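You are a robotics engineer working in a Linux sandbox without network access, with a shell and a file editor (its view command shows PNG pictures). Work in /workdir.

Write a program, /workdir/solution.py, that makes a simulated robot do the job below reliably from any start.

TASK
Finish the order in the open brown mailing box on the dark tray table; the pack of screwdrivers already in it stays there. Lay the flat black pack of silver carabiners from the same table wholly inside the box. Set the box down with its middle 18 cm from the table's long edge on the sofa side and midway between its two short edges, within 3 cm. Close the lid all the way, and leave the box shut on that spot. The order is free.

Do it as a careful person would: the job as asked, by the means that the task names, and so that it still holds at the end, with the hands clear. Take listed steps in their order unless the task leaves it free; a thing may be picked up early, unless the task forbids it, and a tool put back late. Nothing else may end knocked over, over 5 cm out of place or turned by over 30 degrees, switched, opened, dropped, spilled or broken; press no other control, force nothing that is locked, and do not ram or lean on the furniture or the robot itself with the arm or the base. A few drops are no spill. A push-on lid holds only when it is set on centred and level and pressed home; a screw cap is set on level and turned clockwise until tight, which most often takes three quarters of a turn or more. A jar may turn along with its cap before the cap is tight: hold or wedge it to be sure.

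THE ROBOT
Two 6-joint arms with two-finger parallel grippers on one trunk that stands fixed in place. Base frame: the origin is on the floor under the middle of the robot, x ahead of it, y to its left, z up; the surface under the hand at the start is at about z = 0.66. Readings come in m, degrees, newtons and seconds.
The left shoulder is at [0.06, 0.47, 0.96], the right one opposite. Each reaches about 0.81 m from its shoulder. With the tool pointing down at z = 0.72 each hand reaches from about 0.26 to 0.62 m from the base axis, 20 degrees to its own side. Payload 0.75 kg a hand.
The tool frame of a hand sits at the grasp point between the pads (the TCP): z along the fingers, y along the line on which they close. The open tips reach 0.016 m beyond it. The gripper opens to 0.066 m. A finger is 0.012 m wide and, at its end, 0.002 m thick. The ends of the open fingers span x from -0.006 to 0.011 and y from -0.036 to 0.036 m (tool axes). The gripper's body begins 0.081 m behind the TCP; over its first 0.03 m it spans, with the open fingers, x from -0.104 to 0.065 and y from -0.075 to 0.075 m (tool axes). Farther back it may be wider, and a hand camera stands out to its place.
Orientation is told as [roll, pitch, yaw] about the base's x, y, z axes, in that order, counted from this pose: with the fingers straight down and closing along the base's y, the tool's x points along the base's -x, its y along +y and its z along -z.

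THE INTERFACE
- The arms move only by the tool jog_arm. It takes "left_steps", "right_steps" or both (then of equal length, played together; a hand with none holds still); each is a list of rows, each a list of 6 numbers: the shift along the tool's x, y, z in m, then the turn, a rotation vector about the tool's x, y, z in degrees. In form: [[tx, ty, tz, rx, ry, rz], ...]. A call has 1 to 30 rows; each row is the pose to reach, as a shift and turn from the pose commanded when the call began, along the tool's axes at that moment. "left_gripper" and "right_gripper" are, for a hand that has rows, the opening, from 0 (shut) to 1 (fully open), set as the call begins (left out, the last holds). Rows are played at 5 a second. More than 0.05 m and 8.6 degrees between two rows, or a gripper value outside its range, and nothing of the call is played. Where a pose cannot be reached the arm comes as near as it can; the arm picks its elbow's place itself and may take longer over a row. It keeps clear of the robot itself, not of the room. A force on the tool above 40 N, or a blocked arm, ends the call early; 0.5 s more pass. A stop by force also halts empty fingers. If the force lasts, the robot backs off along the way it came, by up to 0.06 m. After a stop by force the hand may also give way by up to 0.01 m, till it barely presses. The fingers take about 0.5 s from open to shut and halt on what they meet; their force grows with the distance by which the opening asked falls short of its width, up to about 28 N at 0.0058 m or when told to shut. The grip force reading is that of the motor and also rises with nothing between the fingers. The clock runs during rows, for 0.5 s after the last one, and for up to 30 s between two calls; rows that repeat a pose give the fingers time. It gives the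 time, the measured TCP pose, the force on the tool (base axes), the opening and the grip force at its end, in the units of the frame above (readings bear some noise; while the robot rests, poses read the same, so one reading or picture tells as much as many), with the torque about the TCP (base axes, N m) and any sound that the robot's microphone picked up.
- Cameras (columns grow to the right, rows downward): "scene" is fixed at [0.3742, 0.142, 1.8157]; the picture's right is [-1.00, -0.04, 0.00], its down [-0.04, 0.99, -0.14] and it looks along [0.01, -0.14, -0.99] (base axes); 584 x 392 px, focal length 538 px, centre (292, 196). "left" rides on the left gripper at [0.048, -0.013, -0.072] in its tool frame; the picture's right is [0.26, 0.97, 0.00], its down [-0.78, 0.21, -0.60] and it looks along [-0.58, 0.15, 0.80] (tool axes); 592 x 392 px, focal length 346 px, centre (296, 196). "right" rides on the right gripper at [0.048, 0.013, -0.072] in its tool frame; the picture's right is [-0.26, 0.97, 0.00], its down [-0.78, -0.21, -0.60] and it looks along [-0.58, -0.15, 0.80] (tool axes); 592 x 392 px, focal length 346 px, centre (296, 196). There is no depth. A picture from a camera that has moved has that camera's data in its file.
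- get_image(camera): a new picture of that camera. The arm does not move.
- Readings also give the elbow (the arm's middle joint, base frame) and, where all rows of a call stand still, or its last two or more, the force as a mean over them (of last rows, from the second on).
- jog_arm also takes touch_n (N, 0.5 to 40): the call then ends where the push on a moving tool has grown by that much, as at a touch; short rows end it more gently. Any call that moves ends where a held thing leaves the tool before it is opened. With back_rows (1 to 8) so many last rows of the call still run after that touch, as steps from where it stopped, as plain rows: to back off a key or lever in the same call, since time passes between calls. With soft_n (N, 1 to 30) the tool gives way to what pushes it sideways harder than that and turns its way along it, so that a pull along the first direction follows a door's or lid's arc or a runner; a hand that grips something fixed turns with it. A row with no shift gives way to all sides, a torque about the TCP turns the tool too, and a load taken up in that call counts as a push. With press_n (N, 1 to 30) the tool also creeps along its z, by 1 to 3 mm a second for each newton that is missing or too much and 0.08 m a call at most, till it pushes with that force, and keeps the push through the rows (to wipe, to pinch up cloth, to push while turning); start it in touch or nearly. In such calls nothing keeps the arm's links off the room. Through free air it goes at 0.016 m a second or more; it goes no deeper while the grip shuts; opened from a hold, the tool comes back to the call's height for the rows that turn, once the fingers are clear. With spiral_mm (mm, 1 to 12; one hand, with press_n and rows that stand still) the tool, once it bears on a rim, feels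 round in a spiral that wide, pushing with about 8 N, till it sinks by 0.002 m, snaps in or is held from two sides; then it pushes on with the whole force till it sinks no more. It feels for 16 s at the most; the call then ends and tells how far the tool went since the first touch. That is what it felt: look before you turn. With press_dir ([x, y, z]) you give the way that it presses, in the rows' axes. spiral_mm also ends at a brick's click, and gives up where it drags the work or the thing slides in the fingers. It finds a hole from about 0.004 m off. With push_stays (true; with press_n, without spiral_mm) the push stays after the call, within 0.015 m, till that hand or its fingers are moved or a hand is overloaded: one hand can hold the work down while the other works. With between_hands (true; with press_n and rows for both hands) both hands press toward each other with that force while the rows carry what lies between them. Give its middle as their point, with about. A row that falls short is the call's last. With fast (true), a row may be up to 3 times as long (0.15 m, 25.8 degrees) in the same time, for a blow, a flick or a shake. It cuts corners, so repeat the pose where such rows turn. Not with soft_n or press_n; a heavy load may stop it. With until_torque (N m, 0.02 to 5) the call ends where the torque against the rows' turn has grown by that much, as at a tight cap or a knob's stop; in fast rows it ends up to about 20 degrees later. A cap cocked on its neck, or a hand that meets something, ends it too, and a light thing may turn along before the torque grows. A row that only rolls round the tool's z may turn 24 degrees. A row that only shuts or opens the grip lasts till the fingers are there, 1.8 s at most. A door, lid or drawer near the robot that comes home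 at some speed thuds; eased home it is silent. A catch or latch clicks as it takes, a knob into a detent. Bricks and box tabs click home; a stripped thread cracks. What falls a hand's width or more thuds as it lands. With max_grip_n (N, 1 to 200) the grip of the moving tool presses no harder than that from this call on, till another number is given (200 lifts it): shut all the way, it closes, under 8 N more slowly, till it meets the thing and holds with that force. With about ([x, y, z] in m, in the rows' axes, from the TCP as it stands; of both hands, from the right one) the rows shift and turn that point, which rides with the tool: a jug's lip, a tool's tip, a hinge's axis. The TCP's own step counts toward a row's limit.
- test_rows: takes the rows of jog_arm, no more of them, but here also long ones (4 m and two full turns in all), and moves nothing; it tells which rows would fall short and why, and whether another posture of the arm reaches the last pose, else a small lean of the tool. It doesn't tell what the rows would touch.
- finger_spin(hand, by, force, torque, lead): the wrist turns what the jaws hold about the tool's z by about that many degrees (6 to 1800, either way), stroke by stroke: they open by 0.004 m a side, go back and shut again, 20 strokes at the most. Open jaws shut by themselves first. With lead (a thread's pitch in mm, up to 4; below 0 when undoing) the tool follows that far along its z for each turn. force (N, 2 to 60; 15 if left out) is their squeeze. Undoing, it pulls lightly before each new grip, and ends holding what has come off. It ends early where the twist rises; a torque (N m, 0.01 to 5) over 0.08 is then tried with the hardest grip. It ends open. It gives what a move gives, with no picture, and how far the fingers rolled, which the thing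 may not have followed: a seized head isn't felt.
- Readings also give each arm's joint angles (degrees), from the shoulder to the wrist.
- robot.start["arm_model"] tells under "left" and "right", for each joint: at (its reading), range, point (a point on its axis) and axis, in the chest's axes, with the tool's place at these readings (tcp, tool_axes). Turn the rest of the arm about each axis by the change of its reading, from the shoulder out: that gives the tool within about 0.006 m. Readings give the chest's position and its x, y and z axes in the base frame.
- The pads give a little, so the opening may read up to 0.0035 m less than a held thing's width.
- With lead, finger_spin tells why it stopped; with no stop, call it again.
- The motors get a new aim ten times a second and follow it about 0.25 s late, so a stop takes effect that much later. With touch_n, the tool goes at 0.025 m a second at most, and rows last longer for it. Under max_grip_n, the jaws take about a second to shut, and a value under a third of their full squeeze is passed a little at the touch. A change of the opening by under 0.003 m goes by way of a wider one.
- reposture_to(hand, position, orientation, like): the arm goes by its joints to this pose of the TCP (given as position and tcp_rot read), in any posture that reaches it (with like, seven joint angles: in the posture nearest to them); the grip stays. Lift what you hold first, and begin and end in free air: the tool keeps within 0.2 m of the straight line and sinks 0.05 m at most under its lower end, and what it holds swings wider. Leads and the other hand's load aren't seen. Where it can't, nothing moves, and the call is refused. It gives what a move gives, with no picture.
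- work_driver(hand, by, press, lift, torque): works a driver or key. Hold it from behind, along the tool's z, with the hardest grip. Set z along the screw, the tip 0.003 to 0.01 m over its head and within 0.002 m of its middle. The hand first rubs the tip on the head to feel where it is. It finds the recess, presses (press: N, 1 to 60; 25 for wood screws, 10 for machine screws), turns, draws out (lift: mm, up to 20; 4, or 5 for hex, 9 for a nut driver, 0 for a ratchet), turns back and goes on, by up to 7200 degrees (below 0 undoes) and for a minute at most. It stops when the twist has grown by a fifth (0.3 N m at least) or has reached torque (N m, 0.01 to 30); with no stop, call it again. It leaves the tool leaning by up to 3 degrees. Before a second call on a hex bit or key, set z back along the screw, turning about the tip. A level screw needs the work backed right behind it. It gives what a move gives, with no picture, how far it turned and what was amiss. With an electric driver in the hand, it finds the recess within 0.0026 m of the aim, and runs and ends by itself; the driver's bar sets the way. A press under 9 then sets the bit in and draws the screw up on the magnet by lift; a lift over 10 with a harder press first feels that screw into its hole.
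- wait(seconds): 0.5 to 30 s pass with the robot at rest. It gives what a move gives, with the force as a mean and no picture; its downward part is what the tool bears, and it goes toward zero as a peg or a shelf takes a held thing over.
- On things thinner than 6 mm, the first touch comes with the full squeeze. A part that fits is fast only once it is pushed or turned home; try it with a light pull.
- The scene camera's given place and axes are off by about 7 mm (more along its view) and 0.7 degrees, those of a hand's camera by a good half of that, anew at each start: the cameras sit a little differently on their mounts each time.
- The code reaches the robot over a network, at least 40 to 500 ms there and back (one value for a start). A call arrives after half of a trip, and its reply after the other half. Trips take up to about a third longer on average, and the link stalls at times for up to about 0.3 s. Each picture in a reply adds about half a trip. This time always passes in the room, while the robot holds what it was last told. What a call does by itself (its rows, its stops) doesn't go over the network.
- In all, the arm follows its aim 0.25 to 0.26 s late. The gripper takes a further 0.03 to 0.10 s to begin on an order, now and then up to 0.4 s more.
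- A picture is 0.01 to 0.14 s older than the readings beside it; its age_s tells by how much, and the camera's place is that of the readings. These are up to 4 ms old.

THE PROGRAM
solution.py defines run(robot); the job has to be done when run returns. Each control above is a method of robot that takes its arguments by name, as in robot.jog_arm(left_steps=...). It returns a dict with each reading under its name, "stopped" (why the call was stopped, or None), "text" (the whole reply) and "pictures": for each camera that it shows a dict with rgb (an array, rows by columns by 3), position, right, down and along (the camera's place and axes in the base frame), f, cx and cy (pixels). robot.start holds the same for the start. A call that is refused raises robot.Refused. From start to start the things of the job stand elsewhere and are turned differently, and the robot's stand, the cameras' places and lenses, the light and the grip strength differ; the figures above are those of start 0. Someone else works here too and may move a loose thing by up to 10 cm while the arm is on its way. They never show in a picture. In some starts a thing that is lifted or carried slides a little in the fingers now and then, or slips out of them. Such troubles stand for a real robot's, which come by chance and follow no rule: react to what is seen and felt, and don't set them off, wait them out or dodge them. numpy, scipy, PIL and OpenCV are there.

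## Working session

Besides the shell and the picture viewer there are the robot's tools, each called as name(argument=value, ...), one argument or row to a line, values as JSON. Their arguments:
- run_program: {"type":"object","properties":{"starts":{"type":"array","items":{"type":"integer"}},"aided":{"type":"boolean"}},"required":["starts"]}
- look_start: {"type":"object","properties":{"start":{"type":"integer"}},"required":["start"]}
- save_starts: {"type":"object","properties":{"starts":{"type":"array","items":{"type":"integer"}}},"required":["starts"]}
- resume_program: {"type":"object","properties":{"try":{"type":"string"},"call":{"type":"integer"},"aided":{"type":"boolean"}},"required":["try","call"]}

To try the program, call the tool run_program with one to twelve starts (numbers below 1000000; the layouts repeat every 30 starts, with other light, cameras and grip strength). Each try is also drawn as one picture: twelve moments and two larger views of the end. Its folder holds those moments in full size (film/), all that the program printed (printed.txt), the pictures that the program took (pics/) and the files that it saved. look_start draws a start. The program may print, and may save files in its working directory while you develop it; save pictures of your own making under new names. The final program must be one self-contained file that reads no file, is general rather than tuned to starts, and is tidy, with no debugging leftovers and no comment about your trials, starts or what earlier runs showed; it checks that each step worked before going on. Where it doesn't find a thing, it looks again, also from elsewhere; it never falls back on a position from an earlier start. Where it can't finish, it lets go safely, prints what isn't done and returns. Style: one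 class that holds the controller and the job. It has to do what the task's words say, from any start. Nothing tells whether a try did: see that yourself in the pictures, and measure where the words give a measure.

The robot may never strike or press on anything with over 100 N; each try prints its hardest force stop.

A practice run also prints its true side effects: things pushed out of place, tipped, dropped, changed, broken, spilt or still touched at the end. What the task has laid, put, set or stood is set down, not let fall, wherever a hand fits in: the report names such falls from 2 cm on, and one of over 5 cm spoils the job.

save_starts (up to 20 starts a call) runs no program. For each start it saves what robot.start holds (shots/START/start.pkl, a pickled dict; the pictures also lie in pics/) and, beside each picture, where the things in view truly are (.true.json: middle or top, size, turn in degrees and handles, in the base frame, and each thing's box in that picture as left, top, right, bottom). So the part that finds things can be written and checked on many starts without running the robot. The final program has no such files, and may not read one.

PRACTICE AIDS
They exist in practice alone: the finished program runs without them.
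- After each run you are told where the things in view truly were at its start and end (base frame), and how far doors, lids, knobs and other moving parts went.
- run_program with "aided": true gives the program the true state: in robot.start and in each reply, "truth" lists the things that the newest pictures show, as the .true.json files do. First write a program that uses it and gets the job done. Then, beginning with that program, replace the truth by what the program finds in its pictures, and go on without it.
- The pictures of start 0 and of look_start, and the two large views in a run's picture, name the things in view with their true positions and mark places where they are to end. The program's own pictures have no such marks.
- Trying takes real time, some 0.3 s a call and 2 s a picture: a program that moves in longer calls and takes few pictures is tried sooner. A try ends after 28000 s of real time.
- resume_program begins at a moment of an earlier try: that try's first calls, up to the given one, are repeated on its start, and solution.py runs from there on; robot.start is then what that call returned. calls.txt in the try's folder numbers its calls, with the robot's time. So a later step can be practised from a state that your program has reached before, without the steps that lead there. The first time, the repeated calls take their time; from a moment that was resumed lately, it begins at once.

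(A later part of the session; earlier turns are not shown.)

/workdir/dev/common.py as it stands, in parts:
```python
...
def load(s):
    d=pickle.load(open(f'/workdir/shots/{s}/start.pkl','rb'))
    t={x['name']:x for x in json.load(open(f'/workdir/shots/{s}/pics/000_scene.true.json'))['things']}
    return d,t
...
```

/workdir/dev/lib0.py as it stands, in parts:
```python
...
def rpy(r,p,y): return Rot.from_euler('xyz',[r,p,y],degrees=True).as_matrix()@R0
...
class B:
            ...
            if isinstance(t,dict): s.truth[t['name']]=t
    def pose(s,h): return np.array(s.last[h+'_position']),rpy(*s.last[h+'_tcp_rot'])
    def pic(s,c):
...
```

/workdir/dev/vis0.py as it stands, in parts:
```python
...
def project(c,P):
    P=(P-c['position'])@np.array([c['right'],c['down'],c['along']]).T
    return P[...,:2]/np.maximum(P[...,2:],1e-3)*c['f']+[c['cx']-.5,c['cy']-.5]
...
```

View /workdir/start0/pics/000_scene.png

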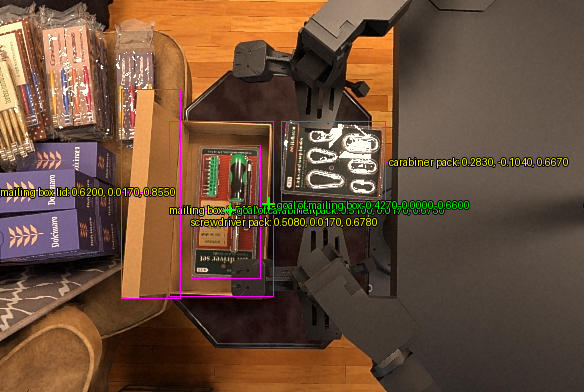

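```bash
cd /workdir/dev; cat > l.py <<'E'
from common import *
np.set_printoptions(precision=3,suppress=True,linewidth=200)
d,t=load(0);print(json.dumps(list(t.values()))[:3000])
for s in range(30):
    d,t=load(s);c=d['pictures']['scene']
    g=lambda k:(t[k].get('centre') or t[k].get('top'),t[k].get('yaw')) if k in t else None
    print(s,'pack',g('carabiner pack'),'box',g('mailing box'),'goal',g('goal of mailing box'),'cam',np.array(c['position']),round(c['f']))
E
python l.py; cat e4.py; cat mont.py; python mont.py /tmp/m.png 5 .66 $(for s in $(seq 0 29); do echo ../shots/$s/pics/000_scene.png; done)
```

```text
[{"name": "carabiner pack", "centre": [0.283, -0.104, 0.667], "size": [0.162, 0.219, 0.014], "yaw": -92.0, "tilt": 0, "foot_top_z": [0.66, 0.673], "box": [281, 121, 385, 201]}, {"name": "mailing box", "centre": [0.51, 0.017, 0.704], "size": [0.345, 0.185, 0.088], "yaw": -90.0, "tilt": 0, "foot_top_z": [0.66, 0.748], "box": [169, 121, 273, 296]}, {"name": "tray table", "top": [0.407, 0.0, 0.66], "size": [0.54, 0.36], "yaw": -90.0}, {"name": "mailing box lid", "centre": [0.62, 0.017, 0.855], "handles": [[0.612, 0.017, 0.937]], "moves": "turns", "axis": [0.0, 1.0, 0.0], "pivot": [0.603, 0.017, 0.749], "now": 100.0, "shut_open": [0.0, 100.0], "box": [121, 89, 180, 298]}, {"name": "screwdriver pack", "centre": [0.508, 0.017, 0.678], "size": [0.132, 0.281, 0.028], "yaw": 0.0, "tilt": 0, "foot_top_z": [0.664, 0.692], "box": [191, 145, 260, 278]}]
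0 pack ([0.283, -0.104, 0.667], -92.0) box ([0.51, 0.017, 0.704], -90.0) goal None cam [0.374 0.142 1.816] 538
1 pack ([0.299, -0.149, 0.667], -177.0) box ([0.496, 0.016, 0.704], -90.0) goal None cam [ 0.077 -0.052  1.787] 392
2 pack ([0.265, -0.057, 0.667], 4.0) box ([0.477, 0.056, 0.704], -90.0) goal None cam [0.398 0.154 1.829] 538
3 pack ([0.295, -0.072, 0.667], -14.0) box ([0.53, 0.03, 0.704], -90.0) goal None cam [ 0.063 -0.04   1.768] 369
4 pack ([0.285, 0.056, 0.667], -12.0) box ([0.493, -0.004, 0.704], -90.0) goal None cam [ 0.374 -0.064  1.826] 405
5 pack ([0.344, -0.142, 0.667], 14.0) box ([0.568, -0.054, 0.704], -90.0) goal None cam [ 0.408 -0.317  1.777] 538
6 pack ([0.268, 0.012, 0.667], 172.0) box ([0.474, 0.019, 0.704], -90.0) goal None cam [0.325 0.187 1.818] 538
7 pack ([0.288, -0.07, 0.667], 167.0) box ([0.514, -0.033, 0.704], -90.0) goal None cam [0.364 0.065 1.813] 538
8 pack ([0.288, -0.027, 0.667], -16.0) box ([0.543, -0.044, 0.704], -90.0) goal None cam [0.428 0.006 1.81 ] 538
9 pack ([0.313, -0.047, 0.667], -179.0) box ([0.528, -0.042, 0.704], -90.0) goal None cam [0.428 0.17  1.809] 538
10 pack ([0.301, -0.056, 0.667], -9.0) box ([0.506, 0.035, 0.704], -90.0) goal None cam [0.356 0.153 1.816] 488
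11 pack ([0.276, 0.165, 0.667], -132.0) box ([0.325, 0.407, 0.704], -45.0) goal None cam [0.417 0.129 1.948] 538
12 pack ([0.342, 0.03, 0.667], -174.0) box ([0.58, 0.158, 0.704], -90.0) goal None cam [0.486 0.229 1.806] 529
13 pack ([0.286, -0.18, 0.667], 7.0) box ([0.547, -0.032, 0.704], -90.0) goal None cam [ 0.495 -0.059  1.801] 410
14 pack ([0.285, -0.047, 0.667], -176.0) box ([0.484, -0.066, 0.704], -90.0) goal None cam [ 0.339 -0.152  1.825] 538
15 pack ([0.296, -0.099, 0.667], -176.0) box ([0.488, 0.005, 0.704], -90.0) goal None cam [-0.113 -0.048  2.098] 538
16 pack ([0.307, -0.108, 0.667], -3.0) box ([0.529, 0.06, 0.704], -90.0) goal None cam [0.352 0.148 1.807] 450
17 pack ([0.314, -0.015, 0.667], -179.0) box ([0.505, 0.037, 0.704], -90.0) goal None cam [ 0.096 -0.118  1.766] 428
18 pack ([0.334, -0.003, 0.667], -162.0) box ([0.577, 0.065, 0.704], -90.0) goal None cam [0.191 0.126 1.796] 427
19 pack ([0.34, -0.03, 0.667], 0.0) box ([0.536, 0.06, 0.704], -90.0) goal None cam [0.473 0.227 1.806] 538
20 pack ([0.28, -0.091, 0.667], 168.0) box ([0.507, -0.061, 0.704], -90.0) goal None cam [ 0.486 -0.211  1.796] 492
21 pack ([0.281, -0.119, 0.667], 168.0) box ([0.497, -0.004, 0.704], -90.0) goal None cam [ 0.368 -0.06   1.825] 433
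22 pack ([0.303, -0.116, 0.667], -106.0) box ([0.536, -0.038, 0.704], -90.0) goal None cam [-0.012 -0.053  2.113] 538
23 pack ([0.264, -0.093, 0.667], 179.0) box ([0.498, 0.012, 0.704], -90.0) goal None cam [ 0.378 -0.065  1.828] 425
24 pack ([0.284, -0.096, 0.667], 86.0) box ([0.538, -0.02, 0.704], -90.0) goal None cam [ 0.473 -0.204  1.78 ] 538
25 pack ([0.273, -0.117, 0.667], 10.0) box ([0.496, 0.017, 0.704], -90.0) goal None cam [-0.013  0.034  1.77 ] 396
26 pack ([0.3, -0.056, 0.667], -3.0) box ([0.503, -0.015, 0.704], -90.0) goal None cam [0.239 0.015 1.818] 412
27 pack ([0.34, -0.13, 0.667], 0.0) box ([0.529, -0.033, 0.704], -90.0) goal None cam [0.434 0.067 1.821] 538
28 pack ([0.291, -0.02, 0.667], -14.0) box ([0.543, 0.039, 0.704], -90.0) goal None cam [0.462 0.011 1.806] 405
29 pack ([0.294, -0.043, 0.667], 137.0) box ([0.541, -0.045, 0.704], -90.0) goal None cam [ 0.408 -0.088  1.808] 409
def run(robot):
    b=B(robot);rng=np.random.default_rng(1);log=[]
    b.go('left',[.33,.42,1.05],rpy(0,0,0));h='right'
    def rec(): log.append((b.cmd[h],{k:v for k,v in b.last.items() if k.startswith(h)}))
    rec()
    for i in range(14):
        p=rng.uniform([.3,-.25,.81],[.44,0,.88]);R=Rot.from_rotvec(rng.normal(0,.1,3)).as_matrix()@rpy(0,0,rng.uniform(60,120))
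        b.go(h,p,R);rec()
        for j in range(4):
            sz=[.02,.01,.004,.004][j]
            b.go(h,b.cmd[h][0]+rng.normal(0,sz,3).clip(-.02,.02),Rot.from_rotvec(rng.normal(0,sz*2,3)).as_matrix()@b.cmd[h][1],step=.005);rec()
    pickle.dump((robot.start['arm_model'],log),open('log.pkl','wb'))
    print('#####')
    K=('mailing',)
    b.go('left',[.33,.26,.83],rv([1,0,0],-30)@rpy(0,0,-80));b.pic('left')
    H=np.array(b.truth['mailing box lid']['pivot'])
    def P(th,r,off,y,lean):
        t=np.radians(th);R=rv([1,0,0],lean)@rpy(0,0,-90)
        return H+r*np.array([-np.cos(t),0,np.sin(t)])+off*np.array([np.sin(t),0,np.cos(t)])+[0,y,0]-.016*R[:,2],R
    b.go(h,[.42,-.3,.95],rpy(0,0,-90),grip=0)
    b.go(h,[.45,-.3,.92],P(100,.155,.03,-.12,65)[1])
    b.go(h,*P(100,.155,.03,-.23,65))
    b.go(h,*P(100,.155,.03,-.12,65));b.pic('left');b.tp('TRUE',K)
    for th in (95,85,75,65,55,45,35,25,15,8):
        b.go(h,*P(th,.155,.004,-.12,65*min(1,th/70)),step=.008);b.tp('TRUE',K)
        if th in(65,35,8):b.pic('left');b.tp('TRUE',K)
    b.go(h,*P(30,.155,.004,-.12,0),step=.008);b.pic('left');b.tp('TRUE',K)
    b.go(h,*P(25,.17,.004,0,0),step=.02)
    for off in (.03,.02,.015,.01,.005,0,-.004,-.008):
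        b.go(h,*P(0,.17,off,0,0),step=.004);b.tp('TRUE',K)
    b.pic('left');b.tp('TRUE',K)
    b.go(h,*P(0,.17,.12,0,0),step=.01);b.pic('left');b.pic(h);b.tp('TRUE',K)
    b.last=robot.wait(seconds=20);b.pic('scene');b.tp('TRUE',K)
import sys
from PIL import Image, ImageDraw
# mont.py out cols scale files...
out,cols,sc=sys.argv[1],int(sys.argv[2]),float(sys.argv[3]);fs=sys.argv[4:]
w,h=int(592*sc),int(392*sc)
W=Image.new('RGB',(w*cols,h*((len(fs)+cols-1)//cols)))
for i,f in enumerate(fs):
    im=Image.open(f).convert('RGB');k=min(w/im.width,h/im.height);im=im.resize((int(im.width*k),int(im.height*k)),Image.LANCZOS)
    ImageDraw.Draw(im).text((3,3),'/'.join(f.split('/')[-3::2]),fill=(0,255,255))
    W.paste(im,(w*(i%cols),h*(i//cols)))
W.save(out)
```

View /tmp/m.png

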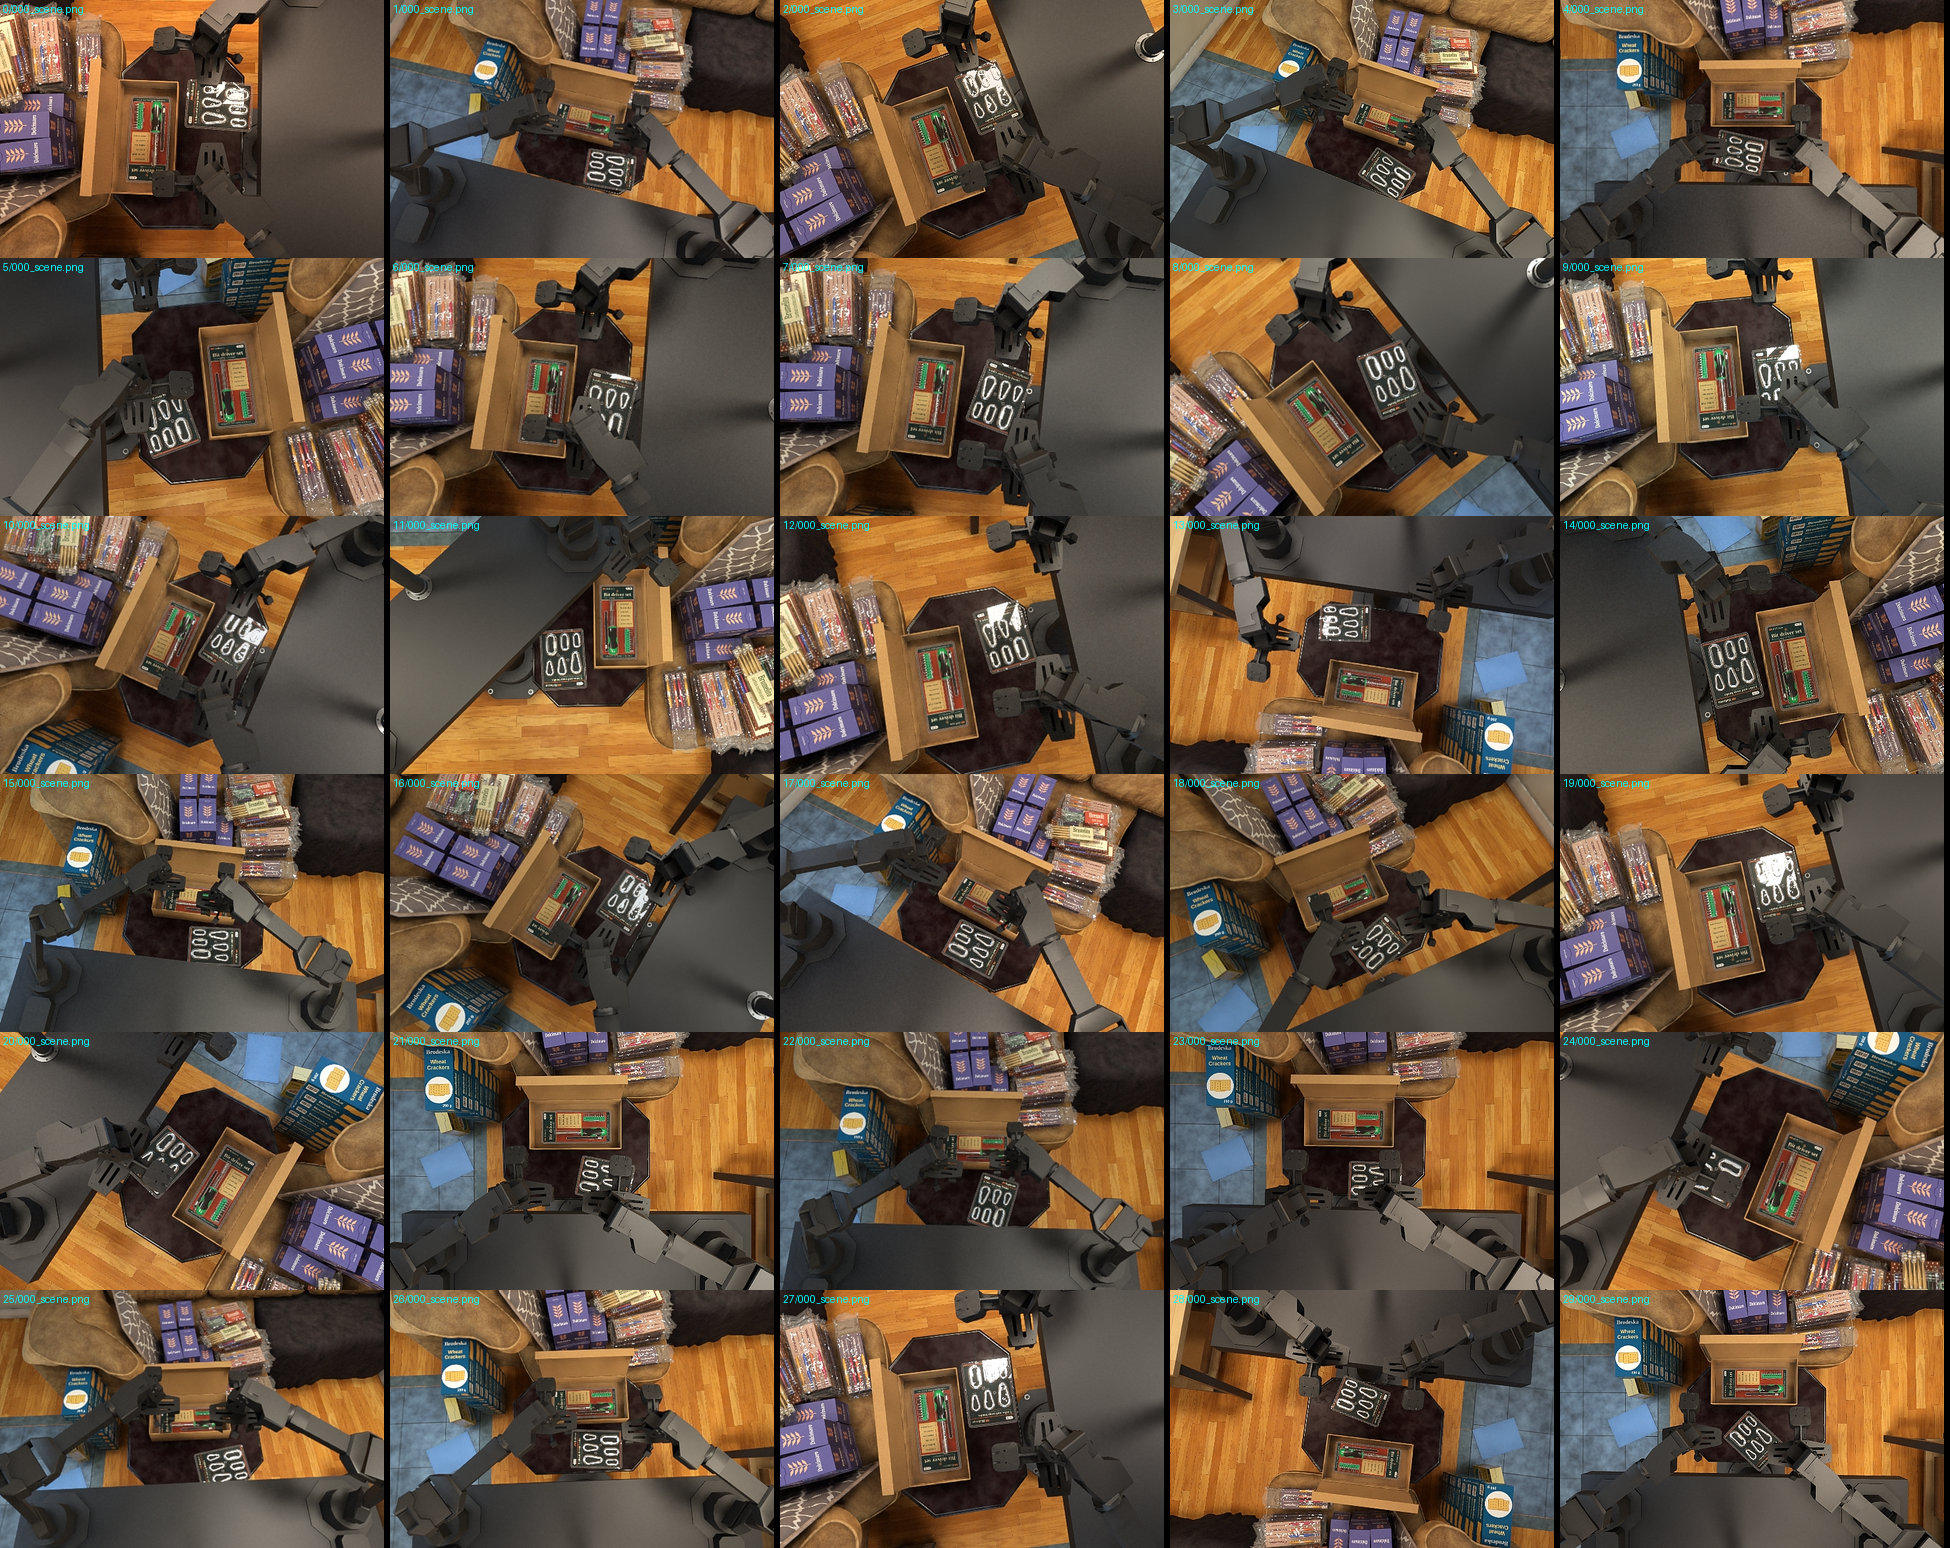

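```bash
cd /workdir/dev; cat > g.py <<'E'
from common import *
exec(open('lib0.py').read());exec(open('vis0.py').read())
d,t=load(0)
for h in('left','right'):
    m=d['arm_model'][h];print(h,{k:np.round(v,3).tolist() for k,v in m.items()})
P=np.array([[0,0,.016],[0,.075,-.09],[0,-.075,-.09],[-.104,0,-.1],[-.15,.03,-.15],[-.15,-.03,-.15],[.065,0,-.08],[0,0,-.2]])
T=[]
for s,h in((13,'right'),(8,'left'),(8,'right'),(25,'right'),(22,'left'),(5,'right'),(12,'right'),(20,'left')):
    d,t=load(s);c=d['pictures']['scene'];R=rpy(*d[h+'_tcp_rot']);p=np.array(d[h+'_position'])
    U=project(c,P@R.T+p);m=U.mean(0)
    M=np.array([[3,0,240-3*m[0]],[0,3,240-3*m[1]]]);im=cv2.warpAffine((255*(c['rgb']/255.)**.6).astype(np.uint8),M,(480,480),flags=cv2.INTER_CUBIC)
    for i,u in enumerate(U):
        q=tuple((M@[*u,1]).astype(int));cv2.circle(im,q,2,(255,0,0),-1);cv2.putText(im,str(i),q,0,.5,(0,255,255))
    T.append(im)
Image.fromarray(np.vstack([np.hstack(T[:4]),np.hstack(T[4:])])).save('/tmp/g.png')
E
python g.py; ls ../runs/011_start14 ../runs/011_start14/film ../runs/010_start8/pics
```

```text
../runs/010_start8/pics:
000_left.json
000_left.png
000_right.json
000_right.png
000_scene.json
000_scene.png
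007_right.json
007_right.png
009_right.json
009_right.png
012_left.json
012_left.png
015_scene.json
015_scene.png

../runs/011_start14:
calls.txt
film
film.png
log.pkl
pics
printed.txt
solution.py

../runs/011_start14/film:
00_0s.png
01_20s.png
02_31s.png
03_48s.png
04_61s.png
05_79s.png
06_90s.png
07_108s.png
08_120s.png
09_141s.png
10_158s.png
11_188s.pngTraceback (most recent call last):
  File "/workdir/dev/g.py", line 5, in <module>
    m=d['arm_model'][h];print(h,{k:np.round(v,3).tolist() for k,v in m.items()})
                                   ~~~~~~~~^^^^^
    return _wrapfunc(a, 'round', decimals=decimals, out=out)
    return _wrapit(obj, method, *args, **kwds)
    result = getattr(arr, method)(*args, **kwds)
numpy._core._exceptions._UFuncOutputCastingError: Cannot cast ufunc 'multiply' output from dtype('float64') to dtype('bool') with casting rule 'same_kind'
```

View /tmp/g.png

```text
The path /tmp/g.png does not exist. Please provide a valid path.
```

```bash
cd /workdir/dev; sed -i 's/print(h,{k:np.round(v,3).tolist() for k,v in m.items()})/print(h,m)/' g.py; python g.py; python mont.py /tmp/m.png 3 1 ../runs/011_start14/film/0[0789]* ../runs/011_start14/film/1*
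```

```text
left {'at': [51.11, 12.6, 0.01, 76.69, 0.1, 91.39, 51.05], 'range': [[-175.0, 175.0], [-104.0, 70.0], [0.0, 0.0], [2.0, 178.0], [-175.0, 175.0], [-105.0, 126.0], [-175.0, 175.0]], 'point': [[0.06, 0.47, -0.0481], [0.06, 0.47, 0.0], [0.06, 0.47, 0.0], [0.1376, 0.3738, 0.2798], [0.2631, 0.2182, 0.2823], [0.3259, 0.1403, 0.2835], [0.325, 0.1412, 0.1788]], 'axis': [[0.0, 0.0, -1.0], [0.7784, 0.6278, 0.0], [0.0, 0.0, 0.0], [0.7784, 0.6278, 0.0], [-0.6278, 0.7783, -0.0124], [0.7784, 0.6278, -0.0017], [0.0087, -0.0081, 0.9999]], 'slides': [False, False, False, False, False, False, False], 'tcp': [0.3242, 0.142, 0.0838], 'tool_axes': [[-1.0, 0.0003, 0.0079], [0.0004, 1.0, 0.0081], [-0.0079, 0.0081, -0.9999]]}
right {'at': [52.15, 18.17, 0.0, 68.86, 0.0, 93.84, 52.09], 'range': [[-175.0, 175.0], [-104.0, 70.0], [0.0, 0.0], [2.0, 178.0], [-175.0, 175.0], [-105.0, 126.0], [-175.0, 175.0]], 'point': [[0.06, -0.47, -0.048], [0.06, -0.47, 0.0], [0.06, -0.47, 0.0], [0.1521, -0.3515, 0.2665], [0.2747, -0.1937, 0.2769], [0.3359, -0.1149, 0.282], [0.335, -0.1161, 0.1773]], 'axis': [[0.0, 0.0, 1.0], [-0.7896, 0.6136, 0.0], [0.0, 0.0, 0.0], [-0.7896, 0.6136, 0.0], [0.6128, 0.7886, 0.0519], [-0.7896, 0.6136, 0.0001], [-0.0093, -0.0119, -0.9999]], 'slides': [False, False, False, False, False, False, False], 'tcp': [0.3342, -0.1173, 0.0823], 'tool_axes': [[-1.0, -0.0002, 0.0085], [-0.0003, 0.9999, -0.0119], [-0.0085, -0.0119, -0.9999]]}
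```

View /tmp/g.png

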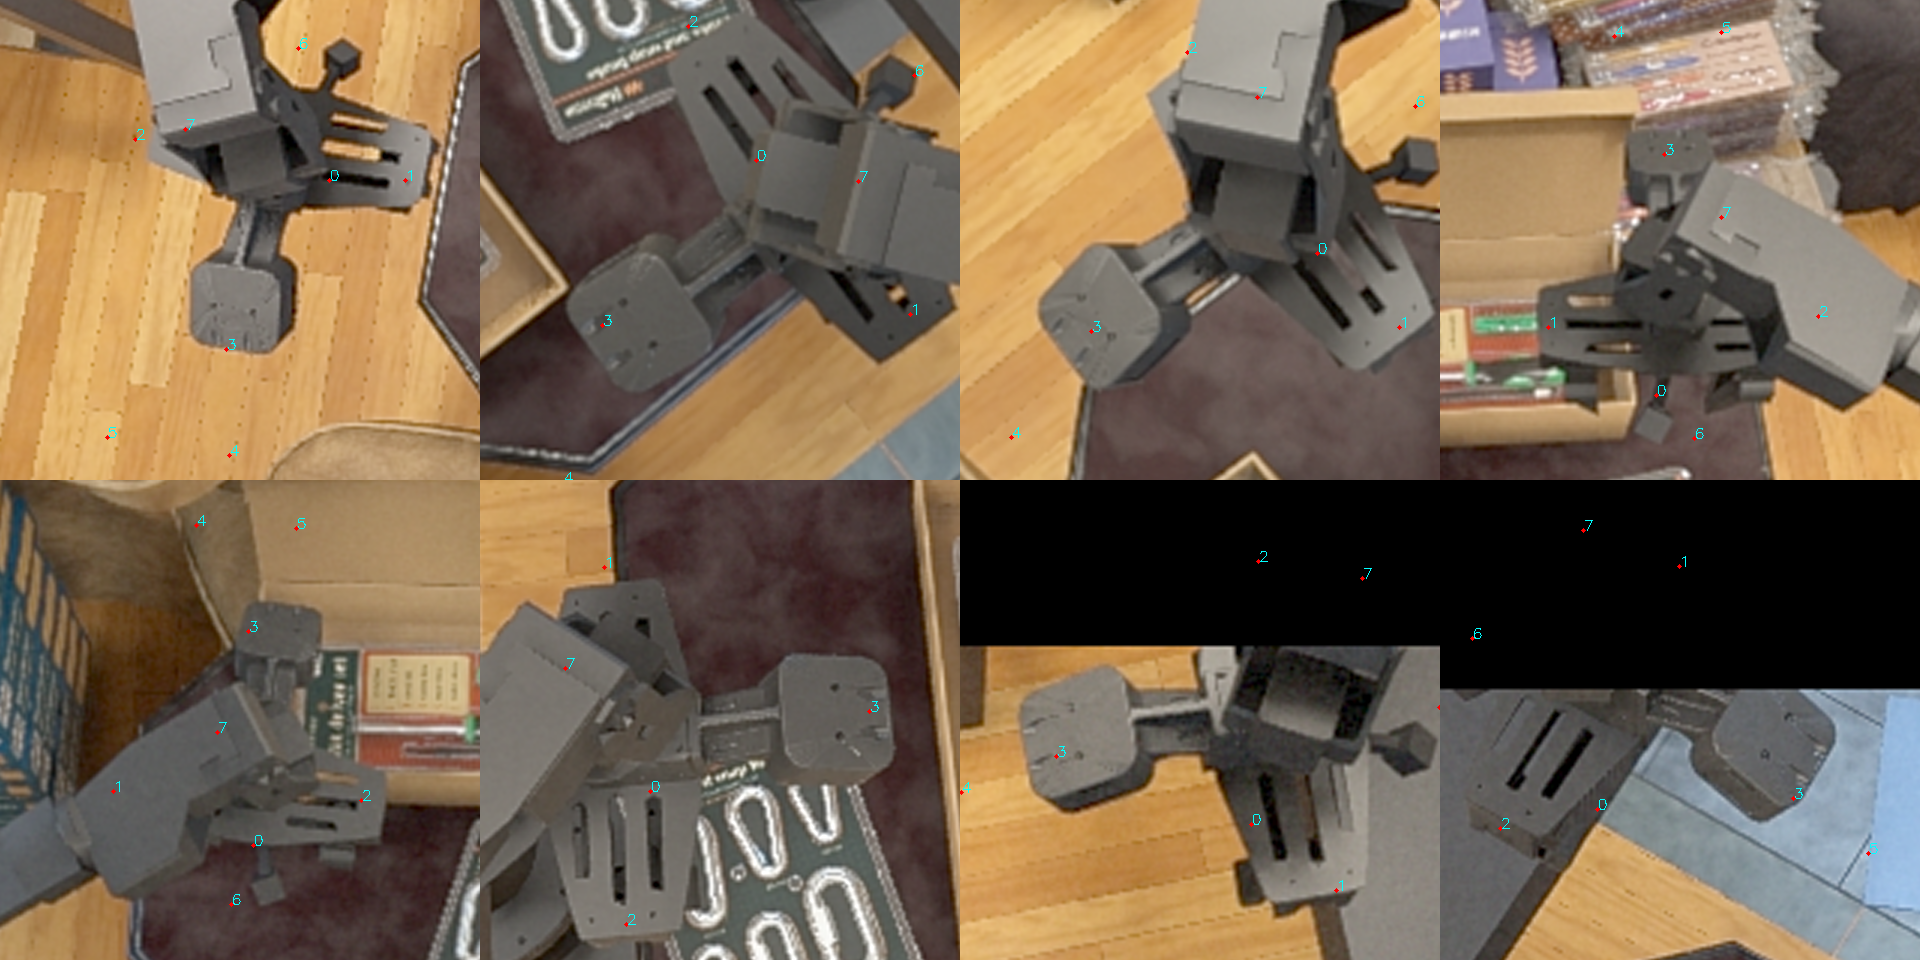

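View /tmp/m.png

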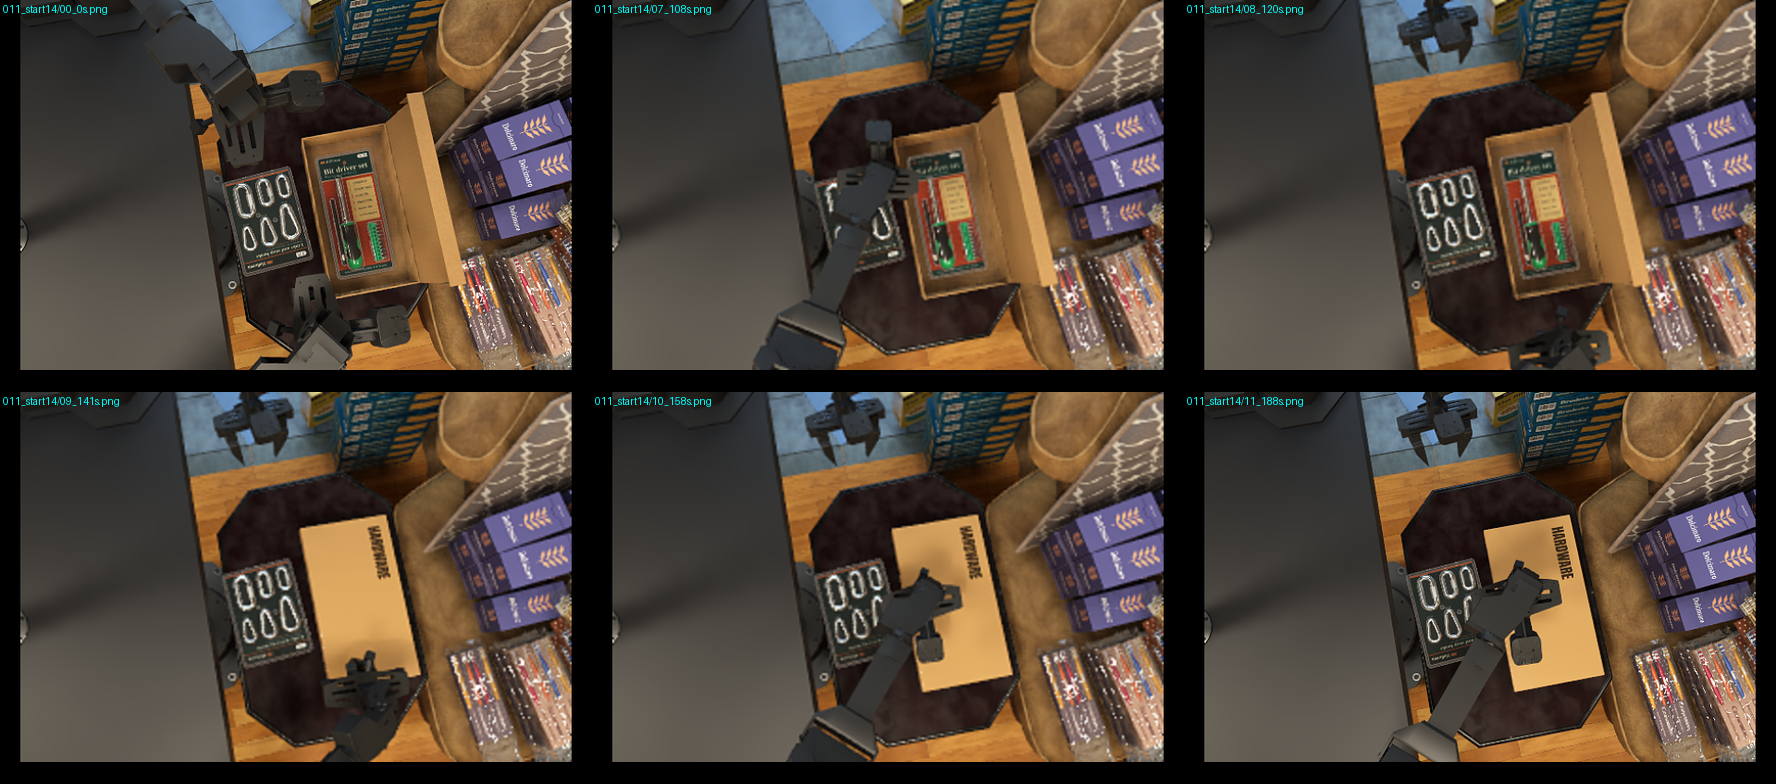

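```bash
cd /workdir; grep -v '^$' runs/011_start14/printed.txt | tail -48 | cut -c1-250 | grep -v TRUE; grep -rih "sound\|click\|thud" runs/*/printed.txt runs/*/calls.txt | cut -c1-250| sort | uniq -c | head; python - <<'E'
import pickle,numpy as np
for s in (0,1,11,15):
    d=pickle.load(open(f'/workdir/shots/{s}/start.pkl','rb'));print(d['chest position'],d['left_position'],d['right_position'],[round(d['pictures'][h]['f']) for h in('left','right')])
print(d.keys(),d['pictures']['left'].keys())
m=d['arm_model']['right'];P=np.array(m['point']);print(np.linalg.norm(P[3]-P[1]),np.linalg.norm(P[5]-P[3]),np.linalg.norm(P[5]-m['tcp']))
import scipy,cv2;print(scipy.__version__,cv2.__version__)
E
```

```text
t127.0 right cmd [ 0.6335 -0.2005  0.9032] err [-0.001  -0.0013 -0.0028] rerr [-0.1  0.3  0.3] F [-29.5, -4.9, 3.2] op 0.0 22.6 None
t129.2 right cmd [ 0.5945 -0.2005  0.9098] err [-0.0008 -0.0014 -0.0248] rerr [-0.3  2.1  0.1] F [26.5, 3.2, -6.3] op 0.0 22.6 None
t130.8 right cmd [ 0.5675 -0.2005  0.9105] err [-0.001  -0.0012 -0.0224] rerr [-0.2  1.9  0.2] F [22.6, 2.9, -7.2] op 0.0 23.0 None
t132.4 right cmd [ 0.5407 -0.2005  0.9065] err [-0.0004 -0.0009 -0.0199] rerr [-0.2  1.8  0.2] F [20.9, 1.7, -8.3] op 0.0 22.7 None
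t133.9 right cmd [ 0.5151 -0.1999  0.8991] err [ 0.0006  0.0001 -0.0177] rerr [0.2 1.7 0.3] F [19.3, 3.0, -7.5] op 0.0 22.6 None
t135.9 right cmd [ 0.4914 -0.1984  0.8883] err [ 0.0003  0.0005 -0.0163] rerr [0.  1.3 0.1] F [18.4, 3.0, -7.8] op 0.0 23.1 None
t137.7 right cmd [ 0.4702 -0.1967  0.8734] err [-0.0008 -0.0002 -0.0163] rerr [-0.1  1.6  0.3] F [17.9, 4.4, -6.3] op 0.0 22.7 None
t139.3 right cmd [ 0.4523 -0.1946  0.8547] err [-0.0004  0.0007 -0.0156] rerr [0.  1.3 0. ] F [17.3, 6.0, -5.8] op 0.0 22.7 None
t141.3 right cmd [ 0.4382 -0.1923  0.8328] err [-0.0001  0.0003 -0.0102] rerr [-0.2  0.6 -0. ] F [8.7, 2.2, -2.5] op 0.0 22.9 None
t142.9 right cmd [ 0.4283 -0.1899  0.8085] err [ 0.0003 -0.0007 -0.0011] rerr [ 0.3 -0.1 -0. ] F [-13.2, -8.7, 1.1] op 0.0 22.9 None
t144.2 right cmd [ 0.4241 -0.1881  0.7904] err [-0.0008 -0.0013 -0.0015] rerr [ 0.2 -0.  -0.2] F [-12.1, -10.2, 2.4] op 0.0 23.1 None
t147.0 right cmd [ 0.4448 -0.186   0.846 ] err [-0.0026 -0.0017 -0.0097] rerr [-0.2  0.5 -0.3] F [-9.7, -8.1, -3.2] op 0.0 22.9 None
t149.7 right cmd [ 0.4246 -0.066   0.8405] err [ 0.0021  0.0002 -0.0022] rerr [ 0.  -0.1  0.1] F [-16.5, -18.8, 0.6] op 0.0 23.1 None
t153.1 right cmd [ 0.407 -0.066  0.795] err [0.0034 0.0021 0.0021] rerr [ 0.3 -0.5  0.1] F [3.2, 4.6, 5.6] op 0.0 22.3 None
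t154.4 right cmd [ 0.407 -0.066  0.785] err [0.0032 0.002  0.0012] rerr [ 0.2 -0.4  0.1] F [2.6, 3.2, 5.4] op 0.0 22.3 None
t155.7 right cmd [ 0.407 -0.066  0.78 ] err [0.003  0.002  0.0016] rerr [ 0.2 -0.4  0.1] F [2.3, 2.1, 4.9] op 0.0 22.7 None
t156.9 right cmd [ 0.407 -0.066  0.775] err [0.0034 0.0023 0.0035] rerr [ 0.3 -0.5  0.1] F [1.6, 1.3, 7.2] op 0.0 23.0 None
t158.1 right cmd [ 0.407 -0.066  0.77 ] err [0.0034 0.0022 0.0034] rerr [ 0.3 -0.5  0.1] F [1.7, 0.9, 6.4] op 0.0 22.1 None
t159.3 right cmd [ 0.407 -0.066  0.765] err [0.0032 0.0024 0.0037] rerr [ 0.4 -0.6  0.1] F [3.4, 3.4, 8.2] op 0.0 22.7 None
t160.5 right cmd [ 0.407 -0.066  0.761] err [0.0032 0.0023 0.0046] rerr [ 0.4 -0.6  0.1] F [4.3, 4.1, 9.2] op 0.0 22.8 None
t161.7 right cmd [ 0.407 -0.066  0.757] err [0.0034 0.0024 0.0085] rerr [ 0.4 -0.6  0.1] F [0.5, -0.8, 14.5] op 0.0 22.5 None
t165.5 right cmd [ 0.407 -0.066  0.885] err [-0.0029 -0.0022 -0.0257] rerr [-1.9  1.4  0.2] F [-2.0, -1.6, -9.3] op 0.0 22.8 None
[-0.0, -0.0001, 0.9601] [0.3244, 0.1419, 1.0439] [0.3343, -0.1173, 1.0423] [346, 346]
[0.0002, 0.0001, 0.9599] [0.2704, 0.1066, 1.084] [0.3128, -0.1657, 1.0432] [346, 346]
[-0.0, -0.0, 0.9599] [0.2819, 0.4224, 1.133] [0.3962, -0.4697, 1.037] [346, 346]
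[0.0, 0.0001, 0.96] [0.3399, 0.1003, 1.0427] [0.2753, -0.0932, 1.0916] [346, 346]
dict_keys(['stopped', 'text', 't', 'left_position', 'left_tcp_rot', 'left_wrist_force', 'left_torque', 'left_opening', 'left_finger_force', 'left_joint angles', 'left_elbow', 'right_position', 'right_tcp_rot', 'right_wrist_force', 'right_torque', 'right_opening', 'right_finger_force', 'right_joint angles', 'right_elbow', 'chest position', 'chest axes', 'pictures', 'arm_model']) dict_keys(['position', 'right', 'down', 'along', 'f', 'cx', 'cy', 'age_s', 'rgb'])
0.3058987741067296 0.2999614308540349 0.19981571509768695
1.16.1 4.12.0
```

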